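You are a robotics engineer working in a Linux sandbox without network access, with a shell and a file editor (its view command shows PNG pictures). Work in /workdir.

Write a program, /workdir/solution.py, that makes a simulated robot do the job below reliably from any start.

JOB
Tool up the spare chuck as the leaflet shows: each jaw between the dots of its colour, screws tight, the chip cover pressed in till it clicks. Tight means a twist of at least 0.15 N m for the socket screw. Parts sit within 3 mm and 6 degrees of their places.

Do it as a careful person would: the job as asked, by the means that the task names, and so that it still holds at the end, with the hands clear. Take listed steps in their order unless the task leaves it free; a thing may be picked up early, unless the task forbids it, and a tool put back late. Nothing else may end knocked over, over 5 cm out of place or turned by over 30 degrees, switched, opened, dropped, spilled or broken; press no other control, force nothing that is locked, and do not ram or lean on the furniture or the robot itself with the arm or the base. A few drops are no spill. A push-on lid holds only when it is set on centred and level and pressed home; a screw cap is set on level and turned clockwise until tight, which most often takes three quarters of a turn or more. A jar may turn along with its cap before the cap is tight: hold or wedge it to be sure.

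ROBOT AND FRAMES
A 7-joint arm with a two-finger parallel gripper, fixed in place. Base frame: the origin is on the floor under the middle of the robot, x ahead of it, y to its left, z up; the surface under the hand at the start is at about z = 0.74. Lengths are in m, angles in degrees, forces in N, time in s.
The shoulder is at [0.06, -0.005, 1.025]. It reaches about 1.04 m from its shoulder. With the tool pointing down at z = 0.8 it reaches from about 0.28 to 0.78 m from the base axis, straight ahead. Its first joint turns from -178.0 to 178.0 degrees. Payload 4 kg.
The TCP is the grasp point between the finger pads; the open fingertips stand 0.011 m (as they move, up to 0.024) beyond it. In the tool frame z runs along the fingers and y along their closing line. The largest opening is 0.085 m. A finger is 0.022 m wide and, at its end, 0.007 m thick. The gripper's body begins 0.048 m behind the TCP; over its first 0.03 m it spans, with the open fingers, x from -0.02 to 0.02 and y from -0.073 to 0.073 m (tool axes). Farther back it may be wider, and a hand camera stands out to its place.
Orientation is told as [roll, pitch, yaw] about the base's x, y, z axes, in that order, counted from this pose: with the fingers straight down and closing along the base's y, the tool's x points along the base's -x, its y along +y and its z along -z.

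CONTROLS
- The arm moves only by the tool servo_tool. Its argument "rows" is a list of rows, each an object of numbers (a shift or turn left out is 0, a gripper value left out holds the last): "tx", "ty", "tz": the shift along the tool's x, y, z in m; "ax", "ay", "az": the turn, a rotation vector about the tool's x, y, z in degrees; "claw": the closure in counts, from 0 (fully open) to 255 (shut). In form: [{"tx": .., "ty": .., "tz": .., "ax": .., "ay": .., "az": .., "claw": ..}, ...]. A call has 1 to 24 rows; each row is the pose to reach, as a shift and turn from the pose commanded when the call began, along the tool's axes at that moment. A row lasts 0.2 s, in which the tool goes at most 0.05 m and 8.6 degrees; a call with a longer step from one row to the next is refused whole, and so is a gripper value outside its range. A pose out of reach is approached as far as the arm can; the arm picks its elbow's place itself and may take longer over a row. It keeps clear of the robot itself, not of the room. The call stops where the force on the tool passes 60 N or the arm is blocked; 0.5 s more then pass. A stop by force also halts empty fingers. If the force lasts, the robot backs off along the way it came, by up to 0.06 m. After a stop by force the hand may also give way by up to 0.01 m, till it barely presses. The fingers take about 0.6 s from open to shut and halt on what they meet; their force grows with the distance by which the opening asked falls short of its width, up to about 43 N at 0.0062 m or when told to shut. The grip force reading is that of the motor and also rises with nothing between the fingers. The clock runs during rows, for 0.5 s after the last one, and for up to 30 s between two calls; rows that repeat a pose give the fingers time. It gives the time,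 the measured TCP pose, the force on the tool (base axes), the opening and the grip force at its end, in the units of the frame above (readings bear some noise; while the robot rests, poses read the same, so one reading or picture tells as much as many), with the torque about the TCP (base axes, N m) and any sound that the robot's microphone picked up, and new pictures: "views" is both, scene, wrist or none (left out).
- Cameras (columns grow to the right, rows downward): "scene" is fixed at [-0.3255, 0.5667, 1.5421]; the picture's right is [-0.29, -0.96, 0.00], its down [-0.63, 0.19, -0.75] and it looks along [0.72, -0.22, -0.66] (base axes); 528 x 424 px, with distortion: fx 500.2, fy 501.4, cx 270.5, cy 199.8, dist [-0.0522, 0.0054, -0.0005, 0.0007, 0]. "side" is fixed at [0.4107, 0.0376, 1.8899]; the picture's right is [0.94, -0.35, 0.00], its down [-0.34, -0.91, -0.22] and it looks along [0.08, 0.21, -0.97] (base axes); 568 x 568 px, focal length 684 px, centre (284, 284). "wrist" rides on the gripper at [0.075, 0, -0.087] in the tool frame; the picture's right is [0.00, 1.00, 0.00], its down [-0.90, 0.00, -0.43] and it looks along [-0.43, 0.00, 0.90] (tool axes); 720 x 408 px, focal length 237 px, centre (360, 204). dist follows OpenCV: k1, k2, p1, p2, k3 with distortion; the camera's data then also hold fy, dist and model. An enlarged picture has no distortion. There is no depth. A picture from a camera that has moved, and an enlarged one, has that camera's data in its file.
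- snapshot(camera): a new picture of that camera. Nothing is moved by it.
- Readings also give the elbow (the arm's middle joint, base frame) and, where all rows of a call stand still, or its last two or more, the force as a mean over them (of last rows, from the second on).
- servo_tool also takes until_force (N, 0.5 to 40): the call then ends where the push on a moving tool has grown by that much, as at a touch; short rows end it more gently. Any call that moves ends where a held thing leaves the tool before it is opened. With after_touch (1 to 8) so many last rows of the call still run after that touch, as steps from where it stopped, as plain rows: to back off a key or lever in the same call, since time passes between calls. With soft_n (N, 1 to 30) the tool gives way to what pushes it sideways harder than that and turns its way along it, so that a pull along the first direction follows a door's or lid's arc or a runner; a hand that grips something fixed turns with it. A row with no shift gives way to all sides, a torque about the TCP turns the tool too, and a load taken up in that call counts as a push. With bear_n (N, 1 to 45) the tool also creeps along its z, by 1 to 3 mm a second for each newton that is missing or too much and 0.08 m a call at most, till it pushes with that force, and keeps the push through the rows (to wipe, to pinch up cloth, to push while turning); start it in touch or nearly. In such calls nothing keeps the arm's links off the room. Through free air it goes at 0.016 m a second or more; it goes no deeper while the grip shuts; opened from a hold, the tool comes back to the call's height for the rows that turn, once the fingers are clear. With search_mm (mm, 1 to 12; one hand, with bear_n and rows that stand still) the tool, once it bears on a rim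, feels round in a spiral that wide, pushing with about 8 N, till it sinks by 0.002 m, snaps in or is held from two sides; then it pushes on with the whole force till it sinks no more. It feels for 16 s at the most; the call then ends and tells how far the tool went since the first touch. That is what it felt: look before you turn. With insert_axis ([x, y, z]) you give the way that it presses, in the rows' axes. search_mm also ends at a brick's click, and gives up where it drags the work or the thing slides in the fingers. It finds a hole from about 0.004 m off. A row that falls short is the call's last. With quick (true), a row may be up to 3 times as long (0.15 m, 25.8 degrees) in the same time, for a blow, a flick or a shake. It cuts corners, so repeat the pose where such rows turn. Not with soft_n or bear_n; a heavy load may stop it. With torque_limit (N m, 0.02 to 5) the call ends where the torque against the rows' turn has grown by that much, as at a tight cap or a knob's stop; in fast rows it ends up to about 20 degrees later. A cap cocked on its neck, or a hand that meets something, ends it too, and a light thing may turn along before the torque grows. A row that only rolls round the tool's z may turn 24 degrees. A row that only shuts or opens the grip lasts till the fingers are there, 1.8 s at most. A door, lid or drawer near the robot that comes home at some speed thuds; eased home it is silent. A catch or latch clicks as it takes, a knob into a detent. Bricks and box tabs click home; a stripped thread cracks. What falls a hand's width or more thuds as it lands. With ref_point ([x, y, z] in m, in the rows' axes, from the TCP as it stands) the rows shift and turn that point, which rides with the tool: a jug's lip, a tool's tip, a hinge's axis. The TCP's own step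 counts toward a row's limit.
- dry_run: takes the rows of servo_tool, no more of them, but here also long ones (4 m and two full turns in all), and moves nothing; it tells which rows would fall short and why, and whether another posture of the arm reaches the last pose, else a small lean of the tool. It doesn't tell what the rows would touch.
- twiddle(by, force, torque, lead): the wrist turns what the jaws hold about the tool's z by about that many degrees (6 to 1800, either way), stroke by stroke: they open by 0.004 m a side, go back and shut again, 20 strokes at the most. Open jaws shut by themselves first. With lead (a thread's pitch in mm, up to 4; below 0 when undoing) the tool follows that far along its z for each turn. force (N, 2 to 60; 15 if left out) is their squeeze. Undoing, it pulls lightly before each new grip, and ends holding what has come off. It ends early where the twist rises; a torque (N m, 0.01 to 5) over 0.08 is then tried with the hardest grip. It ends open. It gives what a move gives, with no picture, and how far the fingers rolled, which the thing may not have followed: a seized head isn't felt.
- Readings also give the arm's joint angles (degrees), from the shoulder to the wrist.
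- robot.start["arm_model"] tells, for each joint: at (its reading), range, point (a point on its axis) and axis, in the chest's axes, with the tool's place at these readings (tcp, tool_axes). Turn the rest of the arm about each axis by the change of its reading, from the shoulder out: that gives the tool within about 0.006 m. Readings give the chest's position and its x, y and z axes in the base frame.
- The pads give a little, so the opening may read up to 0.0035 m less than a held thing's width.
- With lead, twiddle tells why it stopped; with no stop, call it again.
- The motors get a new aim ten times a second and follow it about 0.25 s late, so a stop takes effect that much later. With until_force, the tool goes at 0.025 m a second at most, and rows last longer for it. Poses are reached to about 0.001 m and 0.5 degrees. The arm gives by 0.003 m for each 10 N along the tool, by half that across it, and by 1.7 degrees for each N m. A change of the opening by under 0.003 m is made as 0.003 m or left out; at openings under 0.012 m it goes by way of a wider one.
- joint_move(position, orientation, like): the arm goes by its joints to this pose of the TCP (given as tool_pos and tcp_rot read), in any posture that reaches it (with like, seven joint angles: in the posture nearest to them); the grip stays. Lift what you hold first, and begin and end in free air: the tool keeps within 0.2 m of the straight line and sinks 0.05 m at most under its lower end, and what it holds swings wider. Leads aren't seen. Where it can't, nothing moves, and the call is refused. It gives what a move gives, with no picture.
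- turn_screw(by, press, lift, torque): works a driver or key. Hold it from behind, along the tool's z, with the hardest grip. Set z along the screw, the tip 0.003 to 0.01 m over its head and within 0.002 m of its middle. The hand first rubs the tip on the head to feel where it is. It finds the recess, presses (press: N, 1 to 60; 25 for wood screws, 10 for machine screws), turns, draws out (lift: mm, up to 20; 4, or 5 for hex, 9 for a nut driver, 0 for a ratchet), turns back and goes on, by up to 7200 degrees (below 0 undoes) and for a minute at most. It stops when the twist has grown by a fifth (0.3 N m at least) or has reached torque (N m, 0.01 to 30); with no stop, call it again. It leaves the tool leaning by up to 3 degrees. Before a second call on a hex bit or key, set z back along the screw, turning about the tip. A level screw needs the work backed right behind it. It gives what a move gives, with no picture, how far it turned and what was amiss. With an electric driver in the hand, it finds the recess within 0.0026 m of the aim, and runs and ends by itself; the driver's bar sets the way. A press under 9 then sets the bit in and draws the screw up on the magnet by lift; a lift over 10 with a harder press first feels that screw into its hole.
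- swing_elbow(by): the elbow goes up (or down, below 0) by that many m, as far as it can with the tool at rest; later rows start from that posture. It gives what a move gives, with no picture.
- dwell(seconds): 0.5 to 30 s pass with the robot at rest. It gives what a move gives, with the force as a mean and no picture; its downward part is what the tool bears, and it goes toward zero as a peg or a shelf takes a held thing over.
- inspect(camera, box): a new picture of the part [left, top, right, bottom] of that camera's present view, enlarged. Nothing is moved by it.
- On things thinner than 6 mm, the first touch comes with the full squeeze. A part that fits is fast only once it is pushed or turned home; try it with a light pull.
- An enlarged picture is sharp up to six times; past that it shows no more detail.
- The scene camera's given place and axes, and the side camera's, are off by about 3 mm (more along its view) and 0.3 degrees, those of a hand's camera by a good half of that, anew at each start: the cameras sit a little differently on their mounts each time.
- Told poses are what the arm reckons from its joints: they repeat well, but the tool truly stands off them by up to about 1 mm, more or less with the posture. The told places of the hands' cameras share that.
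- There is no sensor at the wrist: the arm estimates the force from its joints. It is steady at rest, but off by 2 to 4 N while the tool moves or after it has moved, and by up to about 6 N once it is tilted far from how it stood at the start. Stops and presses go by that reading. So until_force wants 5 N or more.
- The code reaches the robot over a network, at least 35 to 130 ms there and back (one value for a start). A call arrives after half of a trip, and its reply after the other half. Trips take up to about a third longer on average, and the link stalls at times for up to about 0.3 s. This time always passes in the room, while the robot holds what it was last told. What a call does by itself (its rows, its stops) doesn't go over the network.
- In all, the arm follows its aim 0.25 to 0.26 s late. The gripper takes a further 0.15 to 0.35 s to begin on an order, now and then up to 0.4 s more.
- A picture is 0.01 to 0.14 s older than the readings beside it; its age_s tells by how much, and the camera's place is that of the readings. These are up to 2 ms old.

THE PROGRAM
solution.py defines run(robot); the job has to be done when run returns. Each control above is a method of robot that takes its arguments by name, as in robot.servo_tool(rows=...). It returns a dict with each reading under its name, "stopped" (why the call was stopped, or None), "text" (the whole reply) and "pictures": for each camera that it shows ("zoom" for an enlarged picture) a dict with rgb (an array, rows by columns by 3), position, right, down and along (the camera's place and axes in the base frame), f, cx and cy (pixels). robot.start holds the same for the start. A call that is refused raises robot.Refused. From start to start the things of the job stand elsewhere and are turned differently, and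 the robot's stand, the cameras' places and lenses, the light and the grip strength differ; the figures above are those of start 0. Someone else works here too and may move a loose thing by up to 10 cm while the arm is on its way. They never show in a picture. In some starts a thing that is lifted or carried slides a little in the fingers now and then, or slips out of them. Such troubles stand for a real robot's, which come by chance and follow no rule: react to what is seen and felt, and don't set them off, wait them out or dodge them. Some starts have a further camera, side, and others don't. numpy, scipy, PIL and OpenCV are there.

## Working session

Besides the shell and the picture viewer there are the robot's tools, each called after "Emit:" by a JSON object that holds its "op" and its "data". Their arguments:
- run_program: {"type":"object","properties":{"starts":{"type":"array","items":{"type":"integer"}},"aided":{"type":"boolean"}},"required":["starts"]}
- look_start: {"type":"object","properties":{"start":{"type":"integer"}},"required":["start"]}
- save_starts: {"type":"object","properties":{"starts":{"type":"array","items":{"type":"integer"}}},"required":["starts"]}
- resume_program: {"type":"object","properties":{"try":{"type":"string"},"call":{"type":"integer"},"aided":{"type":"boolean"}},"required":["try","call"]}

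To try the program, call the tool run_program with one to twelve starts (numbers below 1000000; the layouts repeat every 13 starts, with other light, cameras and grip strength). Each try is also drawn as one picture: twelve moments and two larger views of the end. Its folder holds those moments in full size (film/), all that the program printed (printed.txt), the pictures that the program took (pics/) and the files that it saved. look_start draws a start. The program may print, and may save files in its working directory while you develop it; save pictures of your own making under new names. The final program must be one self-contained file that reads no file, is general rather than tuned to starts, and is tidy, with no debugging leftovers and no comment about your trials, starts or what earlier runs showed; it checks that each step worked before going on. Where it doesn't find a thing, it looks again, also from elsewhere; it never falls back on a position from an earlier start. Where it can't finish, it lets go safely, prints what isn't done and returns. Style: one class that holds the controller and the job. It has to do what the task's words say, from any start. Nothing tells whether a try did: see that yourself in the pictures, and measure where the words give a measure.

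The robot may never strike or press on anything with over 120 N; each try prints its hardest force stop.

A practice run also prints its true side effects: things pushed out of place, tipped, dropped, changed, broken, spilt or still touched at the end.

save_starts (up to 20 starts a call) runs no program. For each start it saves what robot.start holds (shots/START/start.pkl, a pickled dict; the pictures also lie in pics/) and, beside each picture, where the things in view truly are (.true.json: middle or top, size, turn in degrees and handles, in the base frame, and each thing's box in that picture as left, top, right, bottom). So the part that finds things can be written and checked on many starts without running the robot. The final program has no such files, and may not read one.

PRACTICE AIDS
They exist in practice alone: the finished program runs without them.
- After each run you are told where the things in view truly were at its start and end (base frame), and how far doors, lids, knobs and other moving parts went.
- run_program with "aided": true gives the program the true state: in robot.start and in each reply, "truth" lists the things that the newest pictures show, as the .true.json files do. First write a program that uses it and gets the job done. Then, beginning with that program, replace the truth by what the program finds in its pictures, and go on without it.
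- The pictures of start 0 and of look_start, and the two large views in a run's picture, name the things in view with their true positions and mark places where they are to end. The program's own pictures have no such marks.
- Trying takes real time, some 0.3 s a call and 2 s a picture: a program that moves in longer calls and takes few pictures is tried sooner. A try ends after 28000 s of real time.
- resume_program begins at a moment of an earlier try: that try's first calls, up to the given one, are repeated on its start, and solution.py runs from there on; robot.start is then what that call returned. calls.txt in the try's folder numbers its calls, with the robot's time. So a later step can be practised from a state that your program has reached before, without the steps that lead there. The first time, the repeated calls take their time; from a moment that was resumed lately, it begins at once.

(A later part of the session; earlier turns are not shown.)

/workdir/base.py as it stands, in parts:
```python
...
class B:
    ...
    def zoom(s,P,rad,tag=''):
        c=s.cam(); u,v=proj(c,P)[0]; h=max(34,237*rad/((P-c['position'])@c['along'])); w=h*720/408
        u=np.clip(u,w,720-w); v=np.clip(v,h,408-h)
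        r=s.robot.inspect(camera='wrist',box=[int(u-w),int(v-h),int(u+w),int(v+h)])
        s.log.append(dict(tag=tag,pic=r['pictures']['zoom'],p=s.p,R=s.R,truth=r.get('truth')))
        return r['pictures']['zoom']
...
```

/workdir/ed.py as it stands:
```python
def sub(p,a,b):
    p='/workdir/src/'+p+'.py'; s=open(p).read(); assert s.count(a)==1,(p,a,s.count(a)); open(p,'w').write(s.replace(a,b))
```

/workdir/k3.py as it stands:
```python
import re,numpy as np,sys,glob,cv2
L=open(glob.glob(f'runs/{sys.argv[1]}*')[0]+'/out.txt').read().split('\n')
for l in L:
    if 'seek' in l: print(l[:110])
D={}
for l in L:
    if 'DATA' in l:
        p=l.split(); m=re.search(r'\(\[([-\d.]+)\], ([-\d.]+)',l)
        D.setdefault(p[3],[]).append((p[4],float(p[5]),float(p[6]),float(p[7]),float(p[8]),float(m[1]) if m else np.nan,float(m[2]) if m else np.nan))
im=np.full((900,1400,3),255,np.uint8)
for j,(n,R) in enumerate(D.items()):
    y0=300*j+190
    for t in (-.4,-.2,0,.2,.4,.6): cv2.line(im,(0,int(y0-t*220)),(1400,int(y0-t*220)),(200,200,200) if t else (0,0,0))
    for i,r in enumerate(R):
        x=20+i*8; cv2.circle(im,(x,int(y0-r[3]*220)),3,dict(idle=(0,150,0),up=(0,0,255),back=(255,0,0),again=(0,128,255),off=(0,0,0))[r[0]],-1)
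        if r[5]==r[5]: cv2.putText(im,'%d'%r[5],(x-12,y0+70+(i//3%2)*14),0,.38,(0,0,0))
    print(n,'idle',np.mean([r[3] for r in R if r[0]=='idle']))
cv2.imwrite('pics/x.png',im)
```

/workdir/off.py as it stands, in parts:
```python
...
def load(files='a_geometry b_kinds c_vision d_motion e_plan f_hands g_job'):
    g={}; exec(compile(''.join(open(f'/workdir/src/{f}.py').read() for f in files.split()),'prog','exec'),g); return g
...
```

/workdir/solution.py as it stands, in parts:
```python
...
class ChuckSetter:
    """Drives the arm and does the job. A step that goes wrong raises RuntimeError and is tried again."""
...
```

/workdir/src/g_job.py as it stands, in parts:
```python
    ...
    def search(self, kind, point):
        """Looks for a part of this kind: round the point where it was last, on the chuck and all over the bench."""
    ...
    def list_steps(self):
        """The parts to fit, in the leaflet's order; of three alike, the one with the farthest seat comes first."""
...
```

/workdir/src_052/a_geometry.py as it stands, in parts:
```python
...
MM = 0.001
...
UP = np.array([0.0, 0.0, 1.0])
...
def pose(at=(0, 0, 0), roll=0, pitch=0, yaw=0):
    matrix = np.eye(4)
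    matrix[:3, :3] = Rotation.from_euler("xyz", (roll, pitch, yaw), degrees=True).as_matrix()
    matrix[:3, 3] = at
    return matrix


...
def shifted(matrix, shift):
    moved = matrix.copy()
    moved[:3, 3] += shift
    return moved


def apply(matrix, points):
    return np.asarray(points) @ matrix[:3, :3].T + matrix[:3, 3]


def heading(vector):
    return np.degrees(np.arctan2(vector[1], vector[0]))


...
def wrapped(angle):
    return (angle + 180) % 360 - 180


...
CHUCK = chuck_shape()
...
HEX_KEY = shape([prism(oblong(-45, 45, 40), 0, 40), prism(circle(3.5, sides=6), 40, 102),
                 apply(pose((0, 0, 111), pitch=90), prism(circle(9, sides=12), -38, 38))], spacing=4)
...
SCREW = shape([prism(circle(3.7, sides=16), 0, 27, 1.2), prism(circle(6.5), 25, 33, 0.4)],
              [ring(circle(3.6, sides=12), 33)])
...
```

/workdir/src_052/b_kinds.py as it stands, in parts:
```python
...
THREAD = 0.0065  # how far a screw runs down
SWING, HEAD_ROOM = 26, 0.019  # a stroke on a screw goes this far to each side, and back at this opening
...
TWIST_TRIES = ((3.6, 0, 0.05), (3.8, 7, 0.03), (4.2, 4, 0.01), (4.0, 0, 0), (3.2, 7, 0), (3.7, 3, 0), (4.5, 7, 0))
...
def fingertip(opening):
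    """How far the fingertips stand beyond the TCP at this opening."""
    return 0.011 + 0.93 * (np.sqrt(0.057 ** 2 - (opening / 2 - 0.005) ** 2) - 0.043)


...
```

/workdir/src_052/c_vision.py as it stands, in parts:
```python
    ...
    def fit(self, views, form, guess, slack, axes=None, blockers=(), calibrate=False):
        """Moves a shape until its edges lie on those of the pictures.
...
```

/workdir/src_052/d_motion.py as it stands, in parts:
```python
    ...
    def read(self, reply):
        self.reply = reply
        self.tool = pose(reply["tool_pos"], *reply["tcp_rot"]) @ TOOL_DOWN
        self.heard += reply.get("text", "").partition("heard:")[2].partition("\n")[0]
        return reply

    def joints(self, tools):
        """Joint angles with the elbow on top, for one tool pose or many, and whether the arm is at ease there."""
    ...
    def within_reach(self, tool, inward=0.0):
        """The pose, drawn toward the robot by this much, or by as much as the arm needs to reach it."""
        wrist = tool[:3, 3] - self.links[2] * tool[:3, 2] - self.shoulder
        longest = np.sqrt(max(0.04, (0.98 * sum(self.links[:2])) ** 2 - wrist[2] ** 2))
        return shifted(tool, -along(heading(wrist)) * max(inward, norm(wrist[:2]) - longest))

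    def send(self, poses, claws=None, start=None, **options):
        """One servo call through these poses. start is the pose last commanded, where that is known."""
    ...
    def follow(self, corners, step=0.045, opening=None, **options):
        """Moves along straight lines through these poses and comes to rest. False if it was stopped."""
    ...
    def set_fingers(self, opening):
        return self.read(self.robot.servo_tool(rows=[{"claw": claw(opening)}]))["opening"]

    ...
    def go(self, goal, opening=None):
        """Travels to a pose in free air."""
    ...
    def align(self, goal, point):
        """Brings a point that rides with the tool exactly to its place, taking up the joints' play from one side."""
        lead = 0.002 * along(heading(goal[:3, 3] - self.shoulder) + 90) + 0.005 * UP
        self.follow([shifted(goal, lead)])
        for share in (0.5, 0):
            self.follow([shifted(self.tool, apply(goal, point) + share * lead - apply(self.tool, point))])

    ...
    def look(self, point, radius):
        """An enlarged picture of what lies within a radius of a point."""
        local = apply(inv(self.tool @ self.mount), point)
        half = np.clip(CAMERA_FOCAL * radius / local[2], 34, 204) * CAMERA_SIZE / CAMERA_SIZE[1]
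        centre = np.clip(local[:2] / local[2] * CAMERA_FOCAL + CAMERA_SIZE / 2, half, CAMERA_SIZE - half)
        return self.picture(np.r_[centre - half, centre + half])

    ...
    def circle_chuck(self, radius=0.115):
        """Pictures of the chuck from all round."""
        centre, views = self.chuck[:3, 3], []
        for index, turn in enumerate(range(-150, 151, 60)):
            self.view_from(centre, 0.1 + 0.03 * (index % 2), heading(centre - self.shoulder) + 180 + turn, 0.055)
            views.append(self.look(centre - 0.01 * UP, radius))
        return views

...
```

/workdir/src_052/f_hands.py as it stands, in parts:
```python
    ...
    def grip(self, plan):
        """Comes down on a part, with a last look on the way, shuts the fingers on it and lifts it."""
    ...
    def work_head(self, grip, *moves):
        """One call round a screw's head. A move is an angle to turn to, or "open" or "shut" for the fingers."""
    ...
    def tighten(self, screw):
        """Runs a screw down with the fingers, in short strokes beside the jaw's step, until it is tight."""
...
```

```bash
cd /workdir && python3 - <<'EOF'
import glob,re,collections
for f in sorted(glob.glob('runs/0*/trace.txt')):
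    L=[l for l in open(f) if 'torque_limit' in l]
    if not L: continue
    out=[]
    for l in L:
        lim=re.search(r"'torque_limit': ([\d.]+)",l)[1]; rows=re.search(r"'rows': (\d+)",l)[1]
        out.append(f"{lim[1:]}/{rows}{'*' if 'STOP' in l else ''}")
    g=re.search(r' g ([\d.]+)',L[0])[1]
    print(f[5:-10],'g',g,' '.join(out)[:900])
EOF
grep -h "torque_limit" runs/0*/trace.txt | grep STOP | head -3 | cut -c1-500
```

```text
018_start4 g 0.1 .1/14* .1/7* .15/3 .15/23* .25/23* .2/14* .3/14 .2/7* .3/7 .4/7 .2/3* .3/3 .4/3 .6/3
019_start4 g 0.1 .04/7* .04/7* .04/7* .04/7 .04/7 .04/7 .04/7 .07/7* .07/7* .07/7 .07/7* .07/7 .07/7 .07/7* .1/7* .1/7 .1/7 .1/7 .1/7 .1/7 .1/7 .13/7 .13/7 .13/7 .13/7 .13/7 .13/7 .13/7 .15/7* .15/7* .15/7* .15/7* .15/7* .15/7* .15/7* .19/7* .19/7* .19/7* .19/7* .19/7 .19/7* .19/7* .22/7* .22/7* .22/7 .22/7* .22/7* .22/7* .22/7* .25/7* .25/7 .25/7* .25/7* .25/7 .25/7 .25/7 .28/7* .28/7* .28/7* .28/7 .28/7* .28/7 .28/7
020_start200 g 32.8 .1875/18 .1875/18* .1875/18* .1875/18* .1875/18* .1875/18* .1875/18*
020_start201 g 24.8 .1875/18 .1875/18 .1875/18* .1875/18* .1875/18* .1875/18* .1875/18* .1875/18*
020_start202 g 42.8 .1875/18* .1875/18* .1875/18* .1875/18* .1875/18* .1875/18*
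020_start203 g 34.9 .1875/18* .1875/18*
020_start204 g 31.3 .1875/18 .1875/18* .1875/18* .1875/18* .1875/18* .1875/18 .1875/18* .1875/18 .1875/18*
020_start205 g 40.0 .1875/18* .1875/18* .1875/18 .1875/18* .1875/18* .1875/18* .1875/18*
020_start206 g 30.3 .1875/18* .1875/18* .1875/18* .1875/18* .1875/18 .1875/18 .1875/18 .1875/18* .1875/18*
020_start207 g 24.4 .1875/18 .1875/18* .1875/18* .1875/18* .1875/18* .1875/18 .1875/18 .1875/18* .1875/18*
020_start208 g 34.5 .1875/18* .1875/18* .1875/18* .1875/18* .1875/18* .1875/18 .1875/18*
020_start209 g 41.9 .1875/18* .1875/18* .1875/18* .1875/18* .1875/18* .1875/18*
020_start210 g 34.7 .1875/18* .1875/18* .1875/18* .1875/18 .1875/18* .1875/18* .1875/18*
020_start211 g 26.4 .1875/18* .1875/18* .1875/18* .1875/18 .1875/18* .1875/18 .1875/18 .1875/18 .1875/18* .1875/18 .1875/18 .1875/18* .1875/18 .1875/18*
021_start203 g 35.1 .1875/18 .1875/18 .1875/18 .1875/18* .1875/18* .1875/18 .1875/18* .1875/18 .1875/18* .1875/18 .1875/18* .1875/18 .1875/18 .1875/18 .1875/18* .1875/18 .1875/18 .1875/18 .1875/18 .1875/18 .1875/18 .1875/18 .1875/18* .1875/18* .1875/18 .1875/18 .1875/18 .1875/18 .1875/18* .1875/18* .1875/18 .1875/18 .1875/18 .1875/18 .1875/18* .1875/18 .1875/18 .1875/18 .1875/18* .1875/18 .1875/18* .1875/18 .1875/18 .1875/18 .1875/18* .1875/18* .1875/18* .1875/18* .1875/18* .1875/18* .1875/18* .1875/18* .1875/18* .1875/18
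023_start211 g 25.6 .2/7 .2/7 .2/7 .2/7 .2/7 .2/7 .2/7 .25/7 .25/7 .25/7 .25/7 .25/7* .25/7 .25/7 .2/3* .2/3 .2/3 .2/3 .2/3 .2/3 .2/3 .25/3 .25/3 .25/3 .25/3 .25/3 .25/3 .25/3 .2/7 .2/7 .2/7 .2/7* .2/7 .25/7 .25/7 .25/7 .25/7 .25/7 .3/7 .3/7 .3/7 .3/7 .3/7 .4/7 .4/7 .4/7 .4/7* .4/7 .2/3* .2/3 .2/3 .2/3 .2/3* .25/3 .25/3 .25/3 .25/3 .25/3 .3/3 .3/3 .3/3 .3/3 .3/3 .4/3 .4/3 .4/3 .4/3 .4/3 .2/7* .2/7 .2/7 .2/7 .2/7 .25/7 .25/7 .25/7 .25/7 .25/7 .3/7 .3/7 .3/7 .3/7 .3/7 .4/7 .4/7 .4/7 .4/7 .4/7 .2/3 .2/3 .2/3 .2/3 .2/3 .25/3 .25/3 .25/3 .25/3 .25/3 .3/3 .3/3 .3/3 .3/3 .3/3 .4/3 .4/3 .4/3 .4/3 .4/3
290 servo_tool {'rows': 14, 'quick': False, 'torque_limit': 0.1} t 517.7 [ 0.5799 -0.2022  0.8641] [ -0.1  -0.1 166.3] F [-2.2, -0.6, 0.2] Tz 0.16 op 0.0192 g 0.1 STOP stopped in row 12: the torque grew by the amount asked; the commanded pose is now the measured one stopped in row 12: the torque grew by the amount asked; the commanded pose is now the measured one q [-38  48 -32  76  26  64 -11]
293 servo_tool {'rows': 7, 'quick': False, 'torque_limit': 0.1} t 521.0 [ 0.5801 -0.1991  0.8635] [  -0.1   -0.1 -167.6] F [-3.6, 0.2, -1.5] Tz 0.17 op 0.0192 g 0.0 STOP stopped in row 4: the torque grew by the amount asked; the commanded pose is now the measured one stopped in row 4: the torque grew by the amount asked; the commanded pose is now the measured one q [-41  49 -38  77  31  65  12]
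300 servo_tool {'rows': 23, 'quick': False, 'torque_limit': 0.15} t 531.6 [ 0.5807 -0.2005  0.865 ] [  0.3   0.1 178.9] F [-0.1, -0.6, 3.1] Tz 0.04 op 0.0115 g 25.5 STOP stopped in row 15: the torque grew by the amount asked; the commanded pose is now the measured one stopped in row 15: the torque grew by the amount asked; the commanded pose is now the measured one q [-39  48 -34  77  28  64   0]
```

```bash
cd /workdir && tail -c 700 k2.py; echo; python3 k3.py 037 | tail -4; cat shots/3116/pics/*wrist.true.json 2>/dev/null | head -c 900; tail -2 runs/053_start802/calls.txt runs/053_start804/calls.txt
```

```text
% wrapped(heading(base[:3, 1]) - job.yaw() - 90), '%.3f' % tz, r['opening'], yaw() if pic else '')
        return tz
    for k in range(8):
        step(a + k % 2 - 1, 'idle', k == 0)
    last = []
    for k in range(70):
        a += 0.7
        last.append(step(a, 'up', k % 3 == 0))
        if np.mean(last[-6:]) > 0.6:
            break
    for k in range(10):
        a -= 6
        step(a, 'back', k % 3 == 0)
    last = []
    for k in range(80):
        a += 1
        last.append(step(a, 'again', k % 4 == 0))
        if np.mean(last[-6:]) > 0.6:
            break
    step(a - 8, 'off', True)
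    job.follow([shifted(job.tool, 0.04 * UP)], 0.005)
    job.follow([shifted(base, 0.04 * UP)])

1051 1438.5  seek 128 [ 1.1136  0.2331 -0.7176] [0.5, -0.6, 5.4] Tz -0.03
red idle 0.004375
yel idle -0.030125
blu idle 0.112625
{"time_s": 0.0, "things": [{"name": "jaw key", "centre": [0.481, 0.083, 0.748], "size": [0.012, 0.02, 0.016], "yaw": -168.0, "tilt": 0, "foot_top_z": [0.74, 0.756], "box": [218, 155, 236, 166]}, {"name": "top jaw", "centre": [0.463, 0.379, 0.758], "size": [0.054, 0.03, 0.036], "yaw": 53.0, "tilt": 0, "foot_top_z": [0.74, 0.776], "box": [389, 133, 425, 168]}, {"name": "stop post", "centre": [0.542, 0.047, 0.765], "size": [0.016, 0.016, 0.051], "yaw": -176.0, "tilt": 0, "foot_top_z": [0.74, 0.791], "box": [195, 191, 220, 209]}, {"name": "jaw key", "centre": [0.442, 0.252, 0.748], "size": [0.012, 0.02, 0.016], "yaw": 78.0, "tilt": 0, "foot_top_z": [0.74, 0.756], "box": [322, 129, 332, 145]}, {"name": "top jaw", "centre": [0.297, 0.375, 0.758], "size": [0.054, 0.03, 0.036], "yaw": 51.0, "tilt": 0, "foot_top_z": [0.74, 0.776], "box": [392, 0, 437, 52]}, {"name": "stop post", "centre": [0.583,tail: option used in invalid context -- 2
```

View /workdir/pics/x.png

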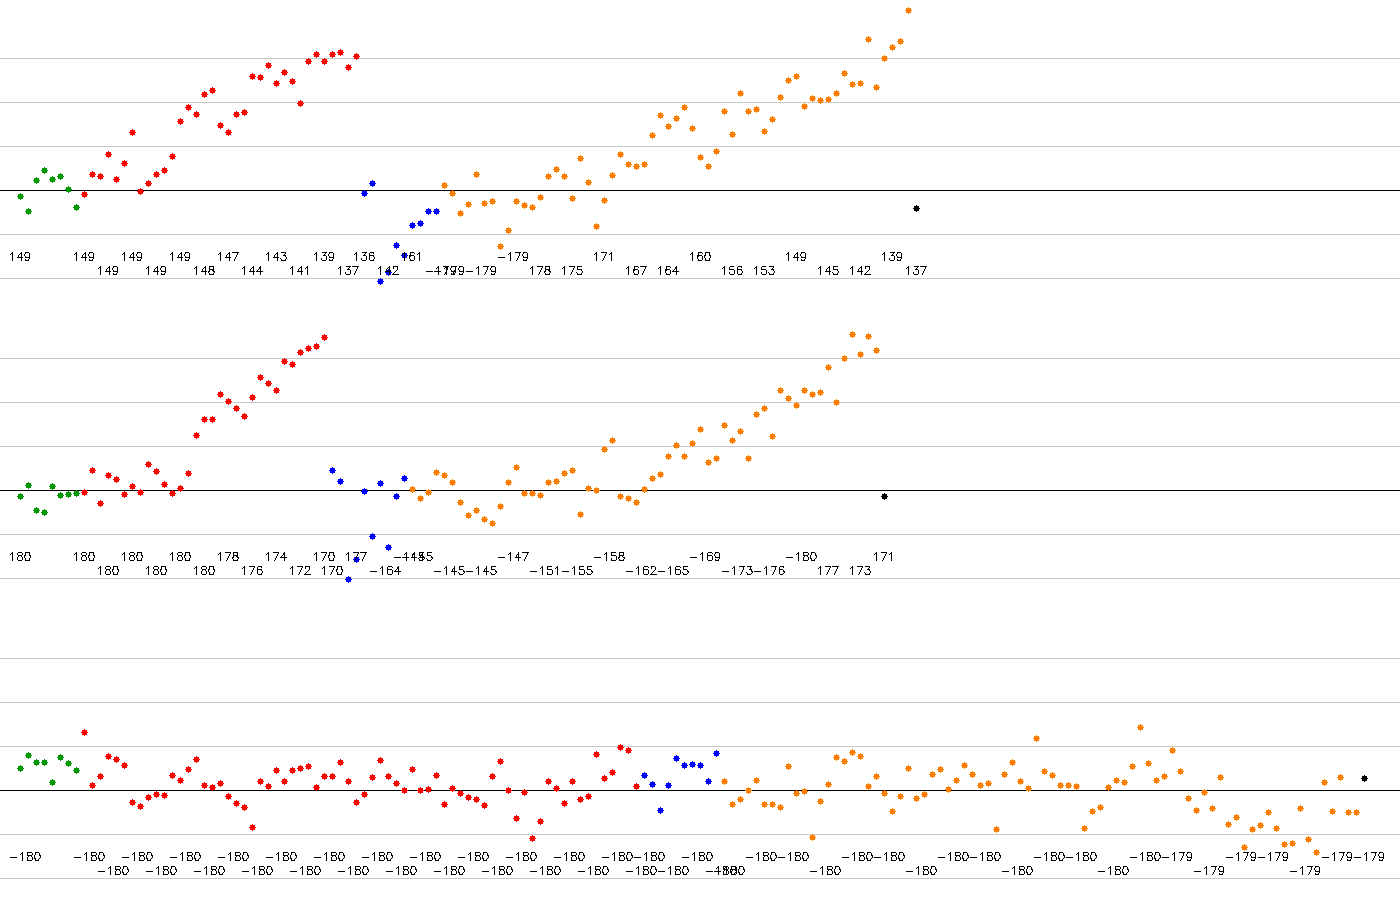

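```bash
cd /workdir && tail -n2 runs/053_start802/calls.txt; tail -n2 runs/053_start804/calls.txt; cat > k4.py <<'EOF'
def T(name):
    return [t for t in job.robot.truth if name in t['name']]
def near(name, p):
    return [t for t in T(name) if norm(np.array(t['centre'][:2]) - p[:2]) < 0.012]
CX, CY, CYAW, KX, KY, KYAW, ORDER = eval(DEV['where'])
job.chuck = pose((CX, CY, 0.81), yaw=CYAW)
job.stations = dict(red=0, blue=120, yellow=-120)
job.list_steps()
for s in job.steps:
    s.placed = s.done = True
    if s.form is SCREW:
        s.at = shifted(s.at, -THREAD * UP)
job.wood = np.array([0.3, -0.43, 4.8])
at = pose((KX, KY, job.bench), yaw=KYAW)
job.fixtures = [(HEX_KEY, at)]
views = job.circle_chuck()
blockers = [(s.form, s.at) for s in job.steps]
for _ in range(2):
    new, share = job.fit(views, CHUCK, job.chuck, (1, 1, 0.5, 0, 0, 0.5), job.chuck, blockers, calibrate=True)
    move = new @ inv(job.chuck)
    job.chuck = new
    for s in job.steps:
        s.at, s.station = move @ s.at, move @ s.station
job.fixtures = []
tools = [at @ pose((0, 0, 0.111), yaw=yaw) @ pose(pitch=180 - 12) @ pose((0, 0, 0.011 - fingertip(0.018))) for yaw in (0, 180)]
tool = min(tools, key=lambda t: abs(job.joints(t)[0][0, 6]))
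job.follow([shifted(job.tool, UP * (1.0 - job.tool[2, 3]))])
job.fixtures = [(HEX_KEY, at)]
job.go(shifted(tool, 0.07 * UP), 0.04)
job.follow([tool], 0.01, until_force=12)
job.say('w', job.set_fingers(0), job.reply['grip_force'])
hold = inv(job.tool) @ at
job.follow([shifted(job.tool, 0.05 * UP)], 0.01)
tip = apply(hold, (0, 0, 0.006))
job.follow([shifted(job.tool, 0.09 * UP)], 0.02)
for colour in ORDER:
    screw = next(s for s in job.steps if s.name == 'screw (%s)' % colour)
    head = apply(screw.station, (0.066, 0, 0.036))
    goal = shifted(job.tool, head + 0.03 * UP - apply(job.tool, tip))
    job.follow([shifted(goal, UP * max(0, (job.tool - goal)[2, 3])), goal], 0.025)
    inside = False
    for dx, dy in ((0, 0), (1, 0), (-1, 0), (0, 1), (0, -1), (1, 1), (-1, -1), (1, -1), (-1, 1), (2, 0), (-2, 0), (0, 2), (0, -2)):
        aim = head + (dx * 0.9 * MM, dy * 0.9 * MM, 0)
        job.align(shifted(goal, aim - head - 0.027 * UP), tip)
        job.follow([shifted(job.tool, -0.009 * UP)], 0.002, until_force=5)
        base = job.tool
        def at_angle(a, dz=0):
            return pose(aim + dz * UP, yaw=-a) @ pose(-aim) @ base
        for a in range(0, 68, 4):
            r = job.send([at_angle(a, (job.tool - base)[2, 3])] * 3, bear_n=5, insert_axis=(-job.tool[2, :3]).tolist())
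            job.say('seek', dx, dy, a, (apply(job.tool, tip) - head) * 1000, r['wrist_force'], 'Tz', r['ft_torque'][2])
            if (apply(job.tool, tip) - head)[2] < -0.003:
                inside = True
                break
        if inside:
            break
        job.follow([shifted(job.tool, 0.01 * UP)], 0.005)
        job.follow([shifted(base, 0.01 * UP)])
    if inside:
        def yaw():
            job.look(apply(job.tool, tip), 0.015)
            return [t['yaw'] for t in near('socket', head)], T('t-handle')[0]['yaw']
        dz = -0.004 - (apply(base, tip) - head)[2]
        job.send([at_angle(a, dz)] * 2)
        def step(a, tag, pic):
            r = job.send([at_angle(a, dz)], start=job.commanded)
            tz = r['ft_torque'][2] + np.cross(job.tool[:3, 3] - head, r['wrist_force'])[2]
            job.say('DATA', screw.name[7:10], tag, a, '%.2f' % wrapped(heading(base[:3, 1]) - job.yaw() - 90), '%.3f' % tz, r['opening'], yaw() if pic else '')
            return tz
        for k in range(8):
            step(a + k % 2 - 1, 'idle', k == 0)
        last = []
        for k in range(60):
            a += 0.7
            last.append(step(a, 'up', k % 3 == 0))
            if np.mean(last[-6:]) > 0.6:
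                break
        for k in range(9):
            a -= 6
            step(a, 'back', k % 3 == 0)
        last = []
        for k in range(70):
            a += 1
            last.append(step(a, 'again', k % 4 == 0))
            if np.mean(last[-6:]) > 0.6:
                break
        step(a - 8, 'off', True)
    job.follow([shifted(job.tool, 0.04 * UP)], 0.005)
    job.follow([shifted(base, 0.04 * UP)])
EOF
python3 - <<'EOF'
import json,glob
for s in (802,804):
    d=json.load(open(sorted(glob.glob(f'/workdir/runs/053_start{s}/pics/*zoom.json'))[-1]))
    print(s,{k:v for k,v in d.items() if k!='rgb'})
EOF
python3 - <<'EOF'
import cv2,numpy as np,glob
ims=[cv2.imread(sorted(glob.glob(f'/workdir/runs/053_start{s}/pics/*zoom.png'))[-k]) for s in (802,804) for k in (1,3)]
cv2.imwrite('/workdir/pics/x.jpg',np.vstack([np.hstack(ims[:2]),np.hstack(ims[2:])]))
EOF
```

```text
657 1084.4 s inspect
658 1087.4 s servo_tool
980 1548.4 s inspect
981 1552.1 s servo_tool
802 {'position': [0.5522, 0.2899, 1.0268], 'right': [0.0094, 1.0, 0.0002], 'down': [0.9021, -0.0086, 0.4313], 'along': [0.4313, -0.0039, -0.9021], 'f': 378.3, 'cx': 364.0, 'cy': 325.7, 'age_s': 0.1}
804 {'position': [0.5728, 0.5458, 0.8821], 'right': [0.9849, -0.1727, -0.0004], 'down': [-0.1557, -0.8889, 0.4309], 'along': [-0.0748, -0.4244, -0.9024], 'f': 826.3, 'cx': 368.7, 'cy': 87.2, 'age_s': 0.039}
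```

View /workdir/pics/x.jpg

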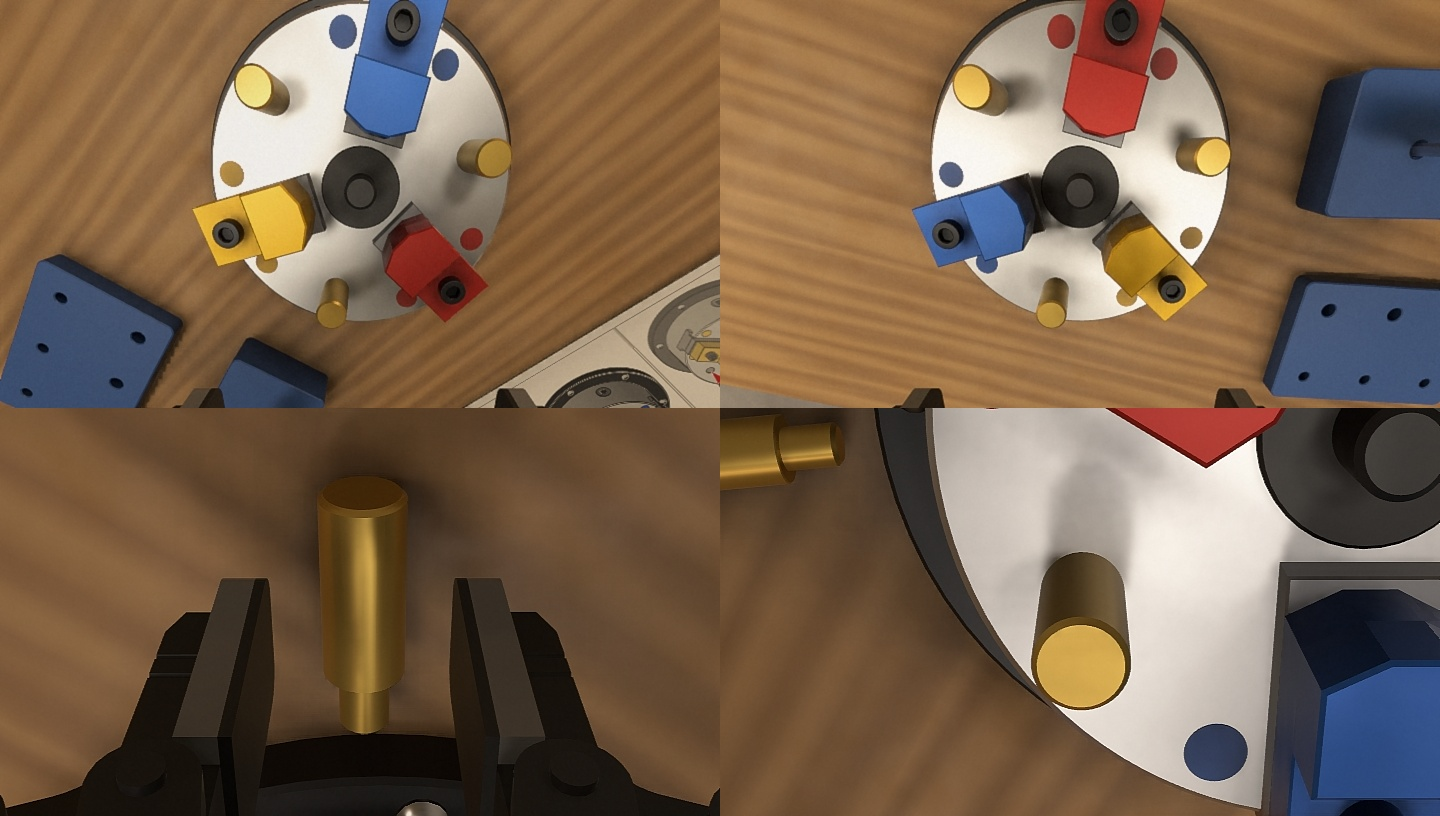

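```bash
cd /workdir && python3 build.py dev codefile=k4.py "where=(0.5728,0.290,45,0.754,0.204,-32,('yellow','red'))"
```

```text
1859 lines
```

Emit:
{"op": "resume_program", "data": {"try": "053_start802", "call": 658, "aided": true}}

```text
start 802: the program ran to its end; ended at 1119 s after 16 calls; force stops 0; side effects: none; picture: runs/054_start802/film.png
truly, at the start (base frame, m): jaw key middle [0.481, 0.083, 0.748], turned -168.0 degrees; top jaw middle [0.463, 0.379, 0.758], turned 53.0 degrees; stop post middle [0.542, 0.047, 0.765], turned -176.0 degrees; jaw key middle [0.442, 0.252, 0.748], turned 78.0 degrees; top jaw middle [0.297, 0.375, 0.758], turned 51.0 degrees; stop post middle [0.583, 0.135, 0.765], turned 32.0 degrees; jaw key middle [0.365, 0.257, 0.748], turned 143.0 degrees; top jaw middle [0.345, 0.639, 0.758], turned -168.0 degrees; stop post middle [0.655, 0.173, 0.765], turned 51.0 degrees; socket screw middle [0.655, 0.063, 0.762], turned -35.0 degrees; socket screw middle [0.697, 0.033, 0.762], turned -35.0 degrees; socket screw middle [0.74, 0.004, 0.762], turned -35.0 degrees; chip cover middle [0.372, 0.468, 0.755], turned -131.0 degrees
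truly, at the end (base frame, m): jaw key middle [0.601, 0.318, 0.821], turned -135.0 degrees; top jaw middle [0.61, 0.327, 0.838], turned 45.0 degrees; stop post middle [0.557, 0.348, 0.823], turned -144.0 degrees; jaw key middle [0.534, 0.3, 0.821], turned -15.0 degrees; top jaw middle [0.522, 0.304, 0.838], turned 165.0 degrees; stop post middle [0.53, 0.247, 0.823], turned 47.0 degrees; jaw key middle [0.583, 0.251, 0.821], turned 105.0 degrees; top jaw middle [0.586, 0.239, 0.838], turned -75.0 degrees; stop post middle [0.631, 0.274, 0.823], turned 66.0 degrees; socket screw middle [0.619, 0.336, 0.829], turned -167.0 degrees; socket screw middle [0.509, 0.307, 0.829], turned -74.0 degrees; socket screw middle [0.59, 0.226, 0.829], turned -66.0 degrees; chip cover middle [0.573, 0.29, 0.817], turned -161.0 degrees; t-handle hex key middle [0.754, 0.204, 0.803], turned -32.0 degrees; hex key holder middle [0.754, 0.204, 0.76], turned -32.0 degrees; chuck parts holder middle [0.714, 0.058, 0.75], turned -35.0 degrees
Traceback (most recent call last):
  File "solution.py", line 1852, in run
    exec(DEV.get("code", "job.work()"), dict(globals(), job=job))
    ~~~~^^^^^^^^^^^^^^^^^^^^^^^^^^^^^^^^^^^^^^^^^^^^^^^^^^^^^^^^^
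  File "<string>", line 29, in <module>
  File "solution.py", line 929, in go
    raise RuntimeError("the arm did not arrive: " + str(self.reply["stopped"]))
RuntimeError: the arm did not arrive: None
```

```bash
cd /workdir && tail -n 4 runs/054_start802/trace.txt | cut -c1-330; sed -i 's|^tool = min(tools, key=.*|tool = min(tools, key=lambda t: norm(t[:3, 3] - 0.3 * t[:3, 2] - job.shoulder)); job.say(job.joints(tools))|' k4.py; python3 - <<'EOF'
import pickle,numpy as np
from solution import *
st=pickle.load(open('shots/3116/start.pkl','rb'))
class R: start=st
job=ChuckSetter(R)
at=pose((0.754,0.204,.74),yaw=-32)
for tilt in (12,-12):
  for yaw in (0,180):
    t=at @ pose((0, 0, 0.111), yaw=yaw) @ pose(pitch=180 - tilt) @ pose((0, 0, 0.011 - fingertip(0.018)))
    print(tilt,yaw,[job.joints(shifted(t,h*UP)) for h in (0,.07,.14)])
EOF
```

```text
13 inspect {'camera': 'wrist', 'box': [134, 0, 584, 255]} t None [] [] F None Tz 0 op None g None   q []
14 servo_tool {'rows': 3} t 1111.7 [0.6274 0.2897 0.9999] [ 0.1  0.  -0.8] F [1.5, -0.7, 0.1] Tz -0.31 op 0.0851 g 0.2   q [ 17  54 -36  36  28  95 142]
15 servo_tool {'rows': 21} t 1116.5 [0.6741 0.2112 0.9488] [  -6.5   -6.8 -164.6] F [-0.4, -1.1, 0.1] Tz 0.13 op 0.0395 g 0.0   q [ 14  63 -14  22   5 103  -5]
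16 servo_tool {'rows': 9} t 1119.2 [0.6919 0.1881 0.9342] [  0.1 -11.9 148. ] F [0.4, -1.2, 1.9] Tz -0.14 op 0.0395 g 0.0  out of reach, approached as far as the arm can: row 7 (row 7: joint 4 at its end (1 is at the shoulder); short by 0.029 m and 0.0 degrees) q [ 12  72  -9   2   0 114 -48]
12 0 [(array([[ 21.0492,  61.734 ,   0.    ,  38.8272,  10.0379,  72.4134, 124.4993]]), array([ True])), (array([[ 21.0492,  60.2421,   0.    ,  29.2497,   9.6302,  83.3213, 126.4302]]), array([ True])), (array([[ 21.0492,  67.4929,   0.    ,   0.    ,   9.9054, 105.009 , 130.1501]]), array([False]))]
12 180 [(array([[ 13.0286,  79.5476,   0.    ,   0.    ,  -8.9378, 108.7813, -47.2943]]), array([False])), (array([[ 13.0286,  74.5893,   0.    ,   0.    ,  -9.2423, 113.6775, -48.1345]]), array([False])), (array([[ 13.0286,  69.8562,   0.    ,   0.    ,  -9.621 , 118.3468, -48.9973]]), array([False]))]
-12 0 [(array([[ 13.0286,  79.5476,   0.    ,   0.    ,  -8.9378, 108.7813, 132.7057]]), array([False])), (array([[ 13.0286,  74.5893,   0.    ,   0.    ,  -9.2423, 113.6775, 131.8655]]), array([False])), (array([[ 13.0286,  69.8562,   0.    ,   0.    ,  -9.621 , 118.3468, 131.0027]]), array([False]))]
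-12 180 [(array([[ 21.0492,  61.734 ,   0.    ,  38.8272,  10.0379,  72.4134, -55.5007]]), array([ True])), (array([[ 21.0492,  60.2421,   0.    ,  29.2497,   9.6302,  83.3213, -53.5698]]), array([ True])), (array([[ 21.0492,  67.4929,   0.    ,   0.    ,   9.9054, 105.009 , -49.8499]]), array([False]))]
```

```bash
cd /workdir && python3 - <<'EOF'
s=open('k4.py').read()
s=s.replace("pose(pitch=180 - 12) @ pose((0, 0, 0.011 - fingertip(0.018))) for yaw in (0, 180)]","pose(pitch=180 + 12) @ pose((0, 0, 0.011 - fingertip(0.018))) for yaw in (0, 180)]")
s=s.replace("job.follow([shifted(job.tool, 0.09 * UP)], 0.02)","job.follow([job.within_reach(shifted(job.tool, 0.085 * UP))], 0.02)")
s=s.replace("job.go(shifted(tool, 0.07 * UP), 0.04)","job.go(shifted(tool, 0.04 * UP), 0.04)")
open('k4.py','w').write(s)
EOF
python3 build.py dev codefile=k4.py "where=(0.5728,0.290,45,0.754,0.204,-32,('yellow','red'))"
```

```text
1859 lines
```

Emit:
{"op": "resume_program", "data": {"try": "053_start802", "call": 658, "aided": true}}

```text
start 802: the program ran to its end; ended at 1336 s after 331 calls; force stops 0; side effects: tee key is still touched; picture: runs/055_start802/film.png
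truly, at the start (base frame, m): jaw key middle [0.481, 0.083, 0.748], turned -168.0 degrees; top jaw middle [0.463, 0.379, 0.758], turned 53.0 degrees; stop post middle [0.542, 0.047, 0.765], turned -176.0 degrees; jaw key middle [0.442, 0.252, 0.748], turned 78.0 degrees; top jaw middle [0.297, 0.375, 0.758], turned 51.0 degrees; stop post middle [0.583, 0.135, 0.765], turned 32.0 degrees; jaw key middle [0.365, 0.257, 0.748], turned 143.0 degrees; top jaw middle [0.345, 0.639, 0.758], turned -168.0 degrees; stop post middle [0.655, 0.173, 0.765], turned 51.0 degrees; socket screw middle [0.655, 0.063, 0.762], turned -35.0 degrees; socket screw middle [0.697, 0.033, 0.762], turned -35.0 degrees; socket screw middle [0.74, 0.004, 0.762], turned -35.0 degrees; chip cover middle [0.372, 0.468, 0.755], turned -131.0 degrees
truly, at the end (base frame, m): top jaw middle [0.61, 0.327, 0.838], turned 45.0 degrees; stop post middle [0.557, 0.348, 0.823], turned -144.0 degrees; top jaw middle [0.522, 0.304, 0.838], turned 165.0 degrees; stop post middle [0.53, 0.247, 0.823], turned 47.0 degrees; top jaw middle [0.587, 0.239, 0.838], turned -75.0 degrees; stop post middle [0.631, 0.274, 0.823], turned 66.0 degrees; socket screw middle [0.619, 0.336, 0.829], turned 177.0 degrees; socket screw middle [0.509, 0.307, 0.829], turned -74.0 degrees; socket screw middle [0.59, 0.226, 0.829], turned -77.0 degrees; chip cover middle [0.573, 0.29, 0.817], turned -161.0 degrees; t-handle hex key middle [0.62, 0.337, 0.944], turned -31.0 degrees; leaflet middle [0.758, 0.551, 0.873], turned -51.0 degrees; hex key holder middle [0.754, 0.204, 0.76], turned -32.0 degrees; chuck parts holder middle [0.714, 0.058, 0.75], turned -35.0 degrees
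       [ 20.547 ,  60.8089,   0.    ,  40.8811,  10.04  ,  71.2161, -55.197 ]]), array([False,  True]))
END 331 1335.8
```

```bash
cd /workdir; python3 k3.py 055 | tail -3; grep " w " runs/055_start802/out.txt
```

```text
 186 1244.3  seek 0 0 16 [-1.7071 -0.115  -5.0877] [2.1, 2.2, 1.4] Tz -0.07
yel idle -0.14075000000000001
red idle -0.0955
  18 1122.1  w 0.0181 27.7
```

View /workdir/pics/x.png

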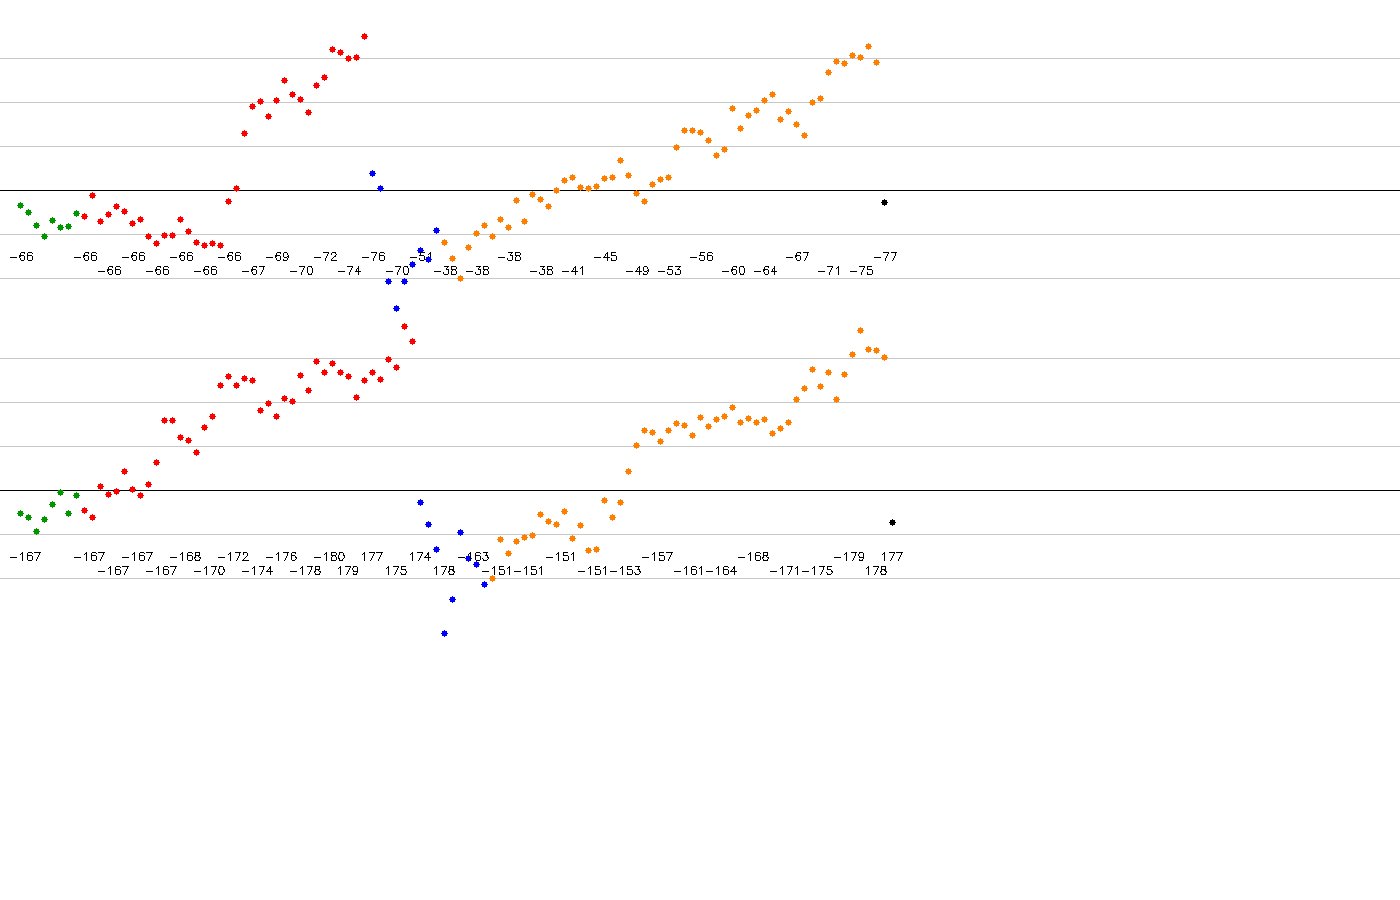

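```bash
cd /workdir; cat > tw4.py <<'EOF'
import sys,glob,re,numpy as np
np.set_printoptions(linewidth=200)
rows=[]
for d in sorted(sum((glob.glob(f'/workdir/runs/{a}*') for a in sys.argv[2:]),[])):
    try: T={int(l.split()[0]):l for l in open(d+'/trace.txt')}
    except FileNotFoundError: continue
    f=lambda n,k: float(re.search(' '+k+r' ([-\d.]+)',T[n]).group(1))
    G={}; name=None
    for l in open(d+'/out.txt'):
        if '> tighten' in l: name=l.split('(')[1][:3]
        if '< twist' in l:
            n=int(l.split()[0]); G.setdefault(name,[]).append((n,float(l.split()[4])))
    for name,R in G.items():
        for k,(n,v) in enumerate(R):
            if v==0: 
                rows.append((d[11+3:],name,k,0,0,0,v,None)); continue
            S=[range(n-29+5*j,n-24+5*j) for j in range(6)]
            op=np.array([[f(m,'op') for m in s] for s in S])[:,1:]*1e3
            g=np.array([[f(m,'g') for m in s] for s in S])[:,1:]
            rows.append((d[11+3:],name,k,np.ptp(op.mean(0)),np.ptp(op,axis=1).min(),g.mean(),v,op.mean(0).round(1)))
if sys.argv[1]=='all':
    for r in rows: print(r[0],r[1],r[2],'ripple %.2f min %.2f g %.1f T %.2f'%r[3:7],r[7])
else:
    A=np.array([r[2:7] for r in rows],float); print(len(A))
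    print('ripple pct',np.percentile(A[A[:,1]>0,1],[0,1,5,25,50,100]).round(2)); print('min ripple',np.percentile(A[A[:,1]>0,2],[0,1,5,25,50,100]).round(2)); print('g',np.sort(A[A[:,1]>0,3])[:8].round(1))
    for r in rows:
        if r[3]<0.8 or r[4]<0.5: print(r[0],r[1],r[2],'ripple %.2f min %.2f g %.1f T %.2f'%r[3:7],r[7])
EOF
python3 tw4.py sum 034 038 039 052; python3 tw4.py all 052_start3011 034_start719
```

```text
202
ripple pct [0.97 1.03 1.1  1.2  1.5  2.17]
min ripple [1.1 1.1 1.1 1.2 1.4 1.8]
g [23.7 23.8 23.8 23.8 23.8 23.8 23.8 23.8]
034_start718 red 1 ripple 0.00 min 0.00 g 0.0 T 0.00 None
052_start3011 red 2 ripple 0.00 min 0.00 g 0.0 T 0.00 None
034_start719 red 0 ripple 1.60 min 1.60 g 23.9 T -0.01 [12.9 11.7 12.5 13.3]
034_start719 red 1 ripple 1.60 min 1.60 g 23.8 T -0.00 [12.9 11.7 12.5 13.3]
034_start719 red 2 ripple 1.53 min 1.20 g 23.8 T 0.07 [12.9 11.8 12.5 13.3]
034_start719 red 3 ripple 1.20 min 1.20 g 23.8 T 0.19 [12.9 12.1 12.5 13.3]
034_start719 yel 0 ripple 1.67 min 1.60 g 23.8 T 0.12 [12.9 13.3 12.9 11.6]
034_start719 yel 1 ripple 1.60 min 1.60 g 23.8 T 0.12 [12.5 13.3 12.9 11.7]
034_start719 yel 2 ripple 1.60 min 1.60 g 23.8 T 0.22 [12.5 13.3 12.9 11.7]
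034_start719 blu 0 ripple 1.67 min 1.60 g 23.8 T 0.09 [12.9 13.3 12.8 11.6]
034_start719 blu 1 ripple 1.60 min 1.60 g 23.8 T 0.14 [12.8 13.3 12.9 11.7]
034_start719 blu 2 ripple 1.60 min 1.60 g 23.8 T 0.09 [12.5 13.3 12.9 11.7]
034_start719 blu 3 ripple 1.60 min 1.60 g 23.8 T 0.07 [12.5 13.3 12.9 11.7]
034_start719 blu 4 ripple 1.53 min 1.20 g 23.7 T 0.18 [12.5 13.3 12.9 11.8]
052_start3011 red 0 ripple 1.70 min 1.70 g 28.8 T 0.06 [12.6 11.5 12.9 13.2]
052_start3011 red 1 ripple 1.15 min 1.20 g 28.8 T 0.14 [13.2 12.  12.  13.1]
052_start3011 red 2 ripple 0.00 min 0.00 g 0.0 T 0.00 None
052_start3011 red 3 ripple 1.75 min 1.70 g 28.8 T 0.07 [12.9 11.5 12.8 13.2]
052_start3011 red 4 ripple 1.20 min 1.20 g 28.8 T 0.12 [13.2 12.2 12.  12.9]
052_start3011 red 5 ripple 1.20 min 1.20 g 28.8 T 0.14 [12.9 12.  12.2 13.2]
052_start3011 red 6 ripple 1.53 min 1.20 g 28.9 T 0.20 [13.2 12.3 11.7 12.9]
052_start3011 yel 0 ripple 1.70 min 1.70 g 28.8 T 0.20 [12.3 13.2 12.9 11.5]
052_start3011 yel 1 ripple 1.62 min 1.20 g 28.8 T 0.09 [11.6 12.9 13.2 12.3]
052_start3011 yel 2 ripple 1.37 min 1.20 g 28.8 T 0.17 [11.8 12.9 13.2 12.3]
052_start3011 blu 0 ripple 1.20 min 1.20 g 28.8 T 0.25 [12.  12.3 13.2 12.9]
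```

```bash
cd /workdir && cat > /tmp/e.py <<'EOF'
from ed import sub
sub('f_hands', '''            raise RuntimeError("turning was stopped: " + self.reply["stopped"])
        return self.reply["ft_torque"][2]

    def twist(self, grip, height, stagger):
        """The most twist that a screw's head meets in a stroke; a mean over several, as the reading is rough."""
        self.work_head(grip, "open")
        grip.height, twists = height, []
''', '''            raise RuntimeError("turning was stopped: " + self.reply["stopped"])
        return np.array([self.reply["ft_torque"][2], self.reply["opening"], self.reply["grip_force"]])

    def twist(self, grip, height, stagger):
        """The twist that a screw stands at least, from the mean readings of several strokes.

        The arm reads the torque only roughly. But a head that stays put, so that its corners force
        the fingers apart, also stands their squeeze times the length of one of its flats.
        """
        self.work_head(grip, "open")
        grip.height, strokes = height, []
''')
sub('f_hands', '''            idle = self.work_head(grip, "open", SWING)
''', '''            idle = self.work_head(grip, "open", SWING)[0]
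''')
sub('f_hands', '''            twists.append(np.array(stroke) - idle)
        return np.mean(twists, 0).max()
''', '''            strokes.append(np.array(stroke) - (idle, 0, 0))
        torques, openings, squeezes = np.mean(strokes, 0).T
        return max(torques.max(), squeezes.mean() * HEAD_FLAT if np.ptp(openings) > 0.8 * MM else 0)
''')
sub('b_kinds', '''THREAD = 0.0065  # how far a screw runs down
''', '''THREAD = 0.0065  # how far a screw runs down
HEAD_FLAT = 0.0065  # the length of a side of a screw's head
''')
EOF
PYTHONPATH=/workdir python3 /tmp/e.py; cat > k5.py <<'EOF'
screw = next(s for s in job.steps if s.form is SCREW and not s.done)
screw.placed = True
inner = job.work_head
count = [0]
def spy(grip, *moves):
    if len(moves) > 6:
        count[0] += 1
        if count[0] in (1, 4, 8):
            job.work_head = inner
            job.twist(grip, *TWIST_TRIES[count[0] % 3][:2])
            inner(grip, "open")
            grip.height = 2.2
            job.work_head = spy
    return inner(grip, *moves)
job.work_head = spy
job.tighten(screw)
print('doubtful', screw.doubtful)
EOF
sed -n 180,187p runs/052_start3059/out.txt | cut -c1-150; python3 build.py dev state=runs/052_start3059:196 vstate codefile=k5.py
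```

```text
 196  285.0      > shows screw (red) [view] None
 196  285.0        fit shows SCREW share 0.42 mm [-0.31 -0.14  0.  ] deg [ 0.    0.   -0.01]
 196  285.0        colour 1.00
 196  285.0      < shows True cpu 0.0
 196  285.0    < sits True cpu 0.1
 196  285.0    > tighten screw (red)
 214  395.3      > twist view 3.600 0
 245  431.0      < twist 0.155 cpu 0.1
1865 lines
```

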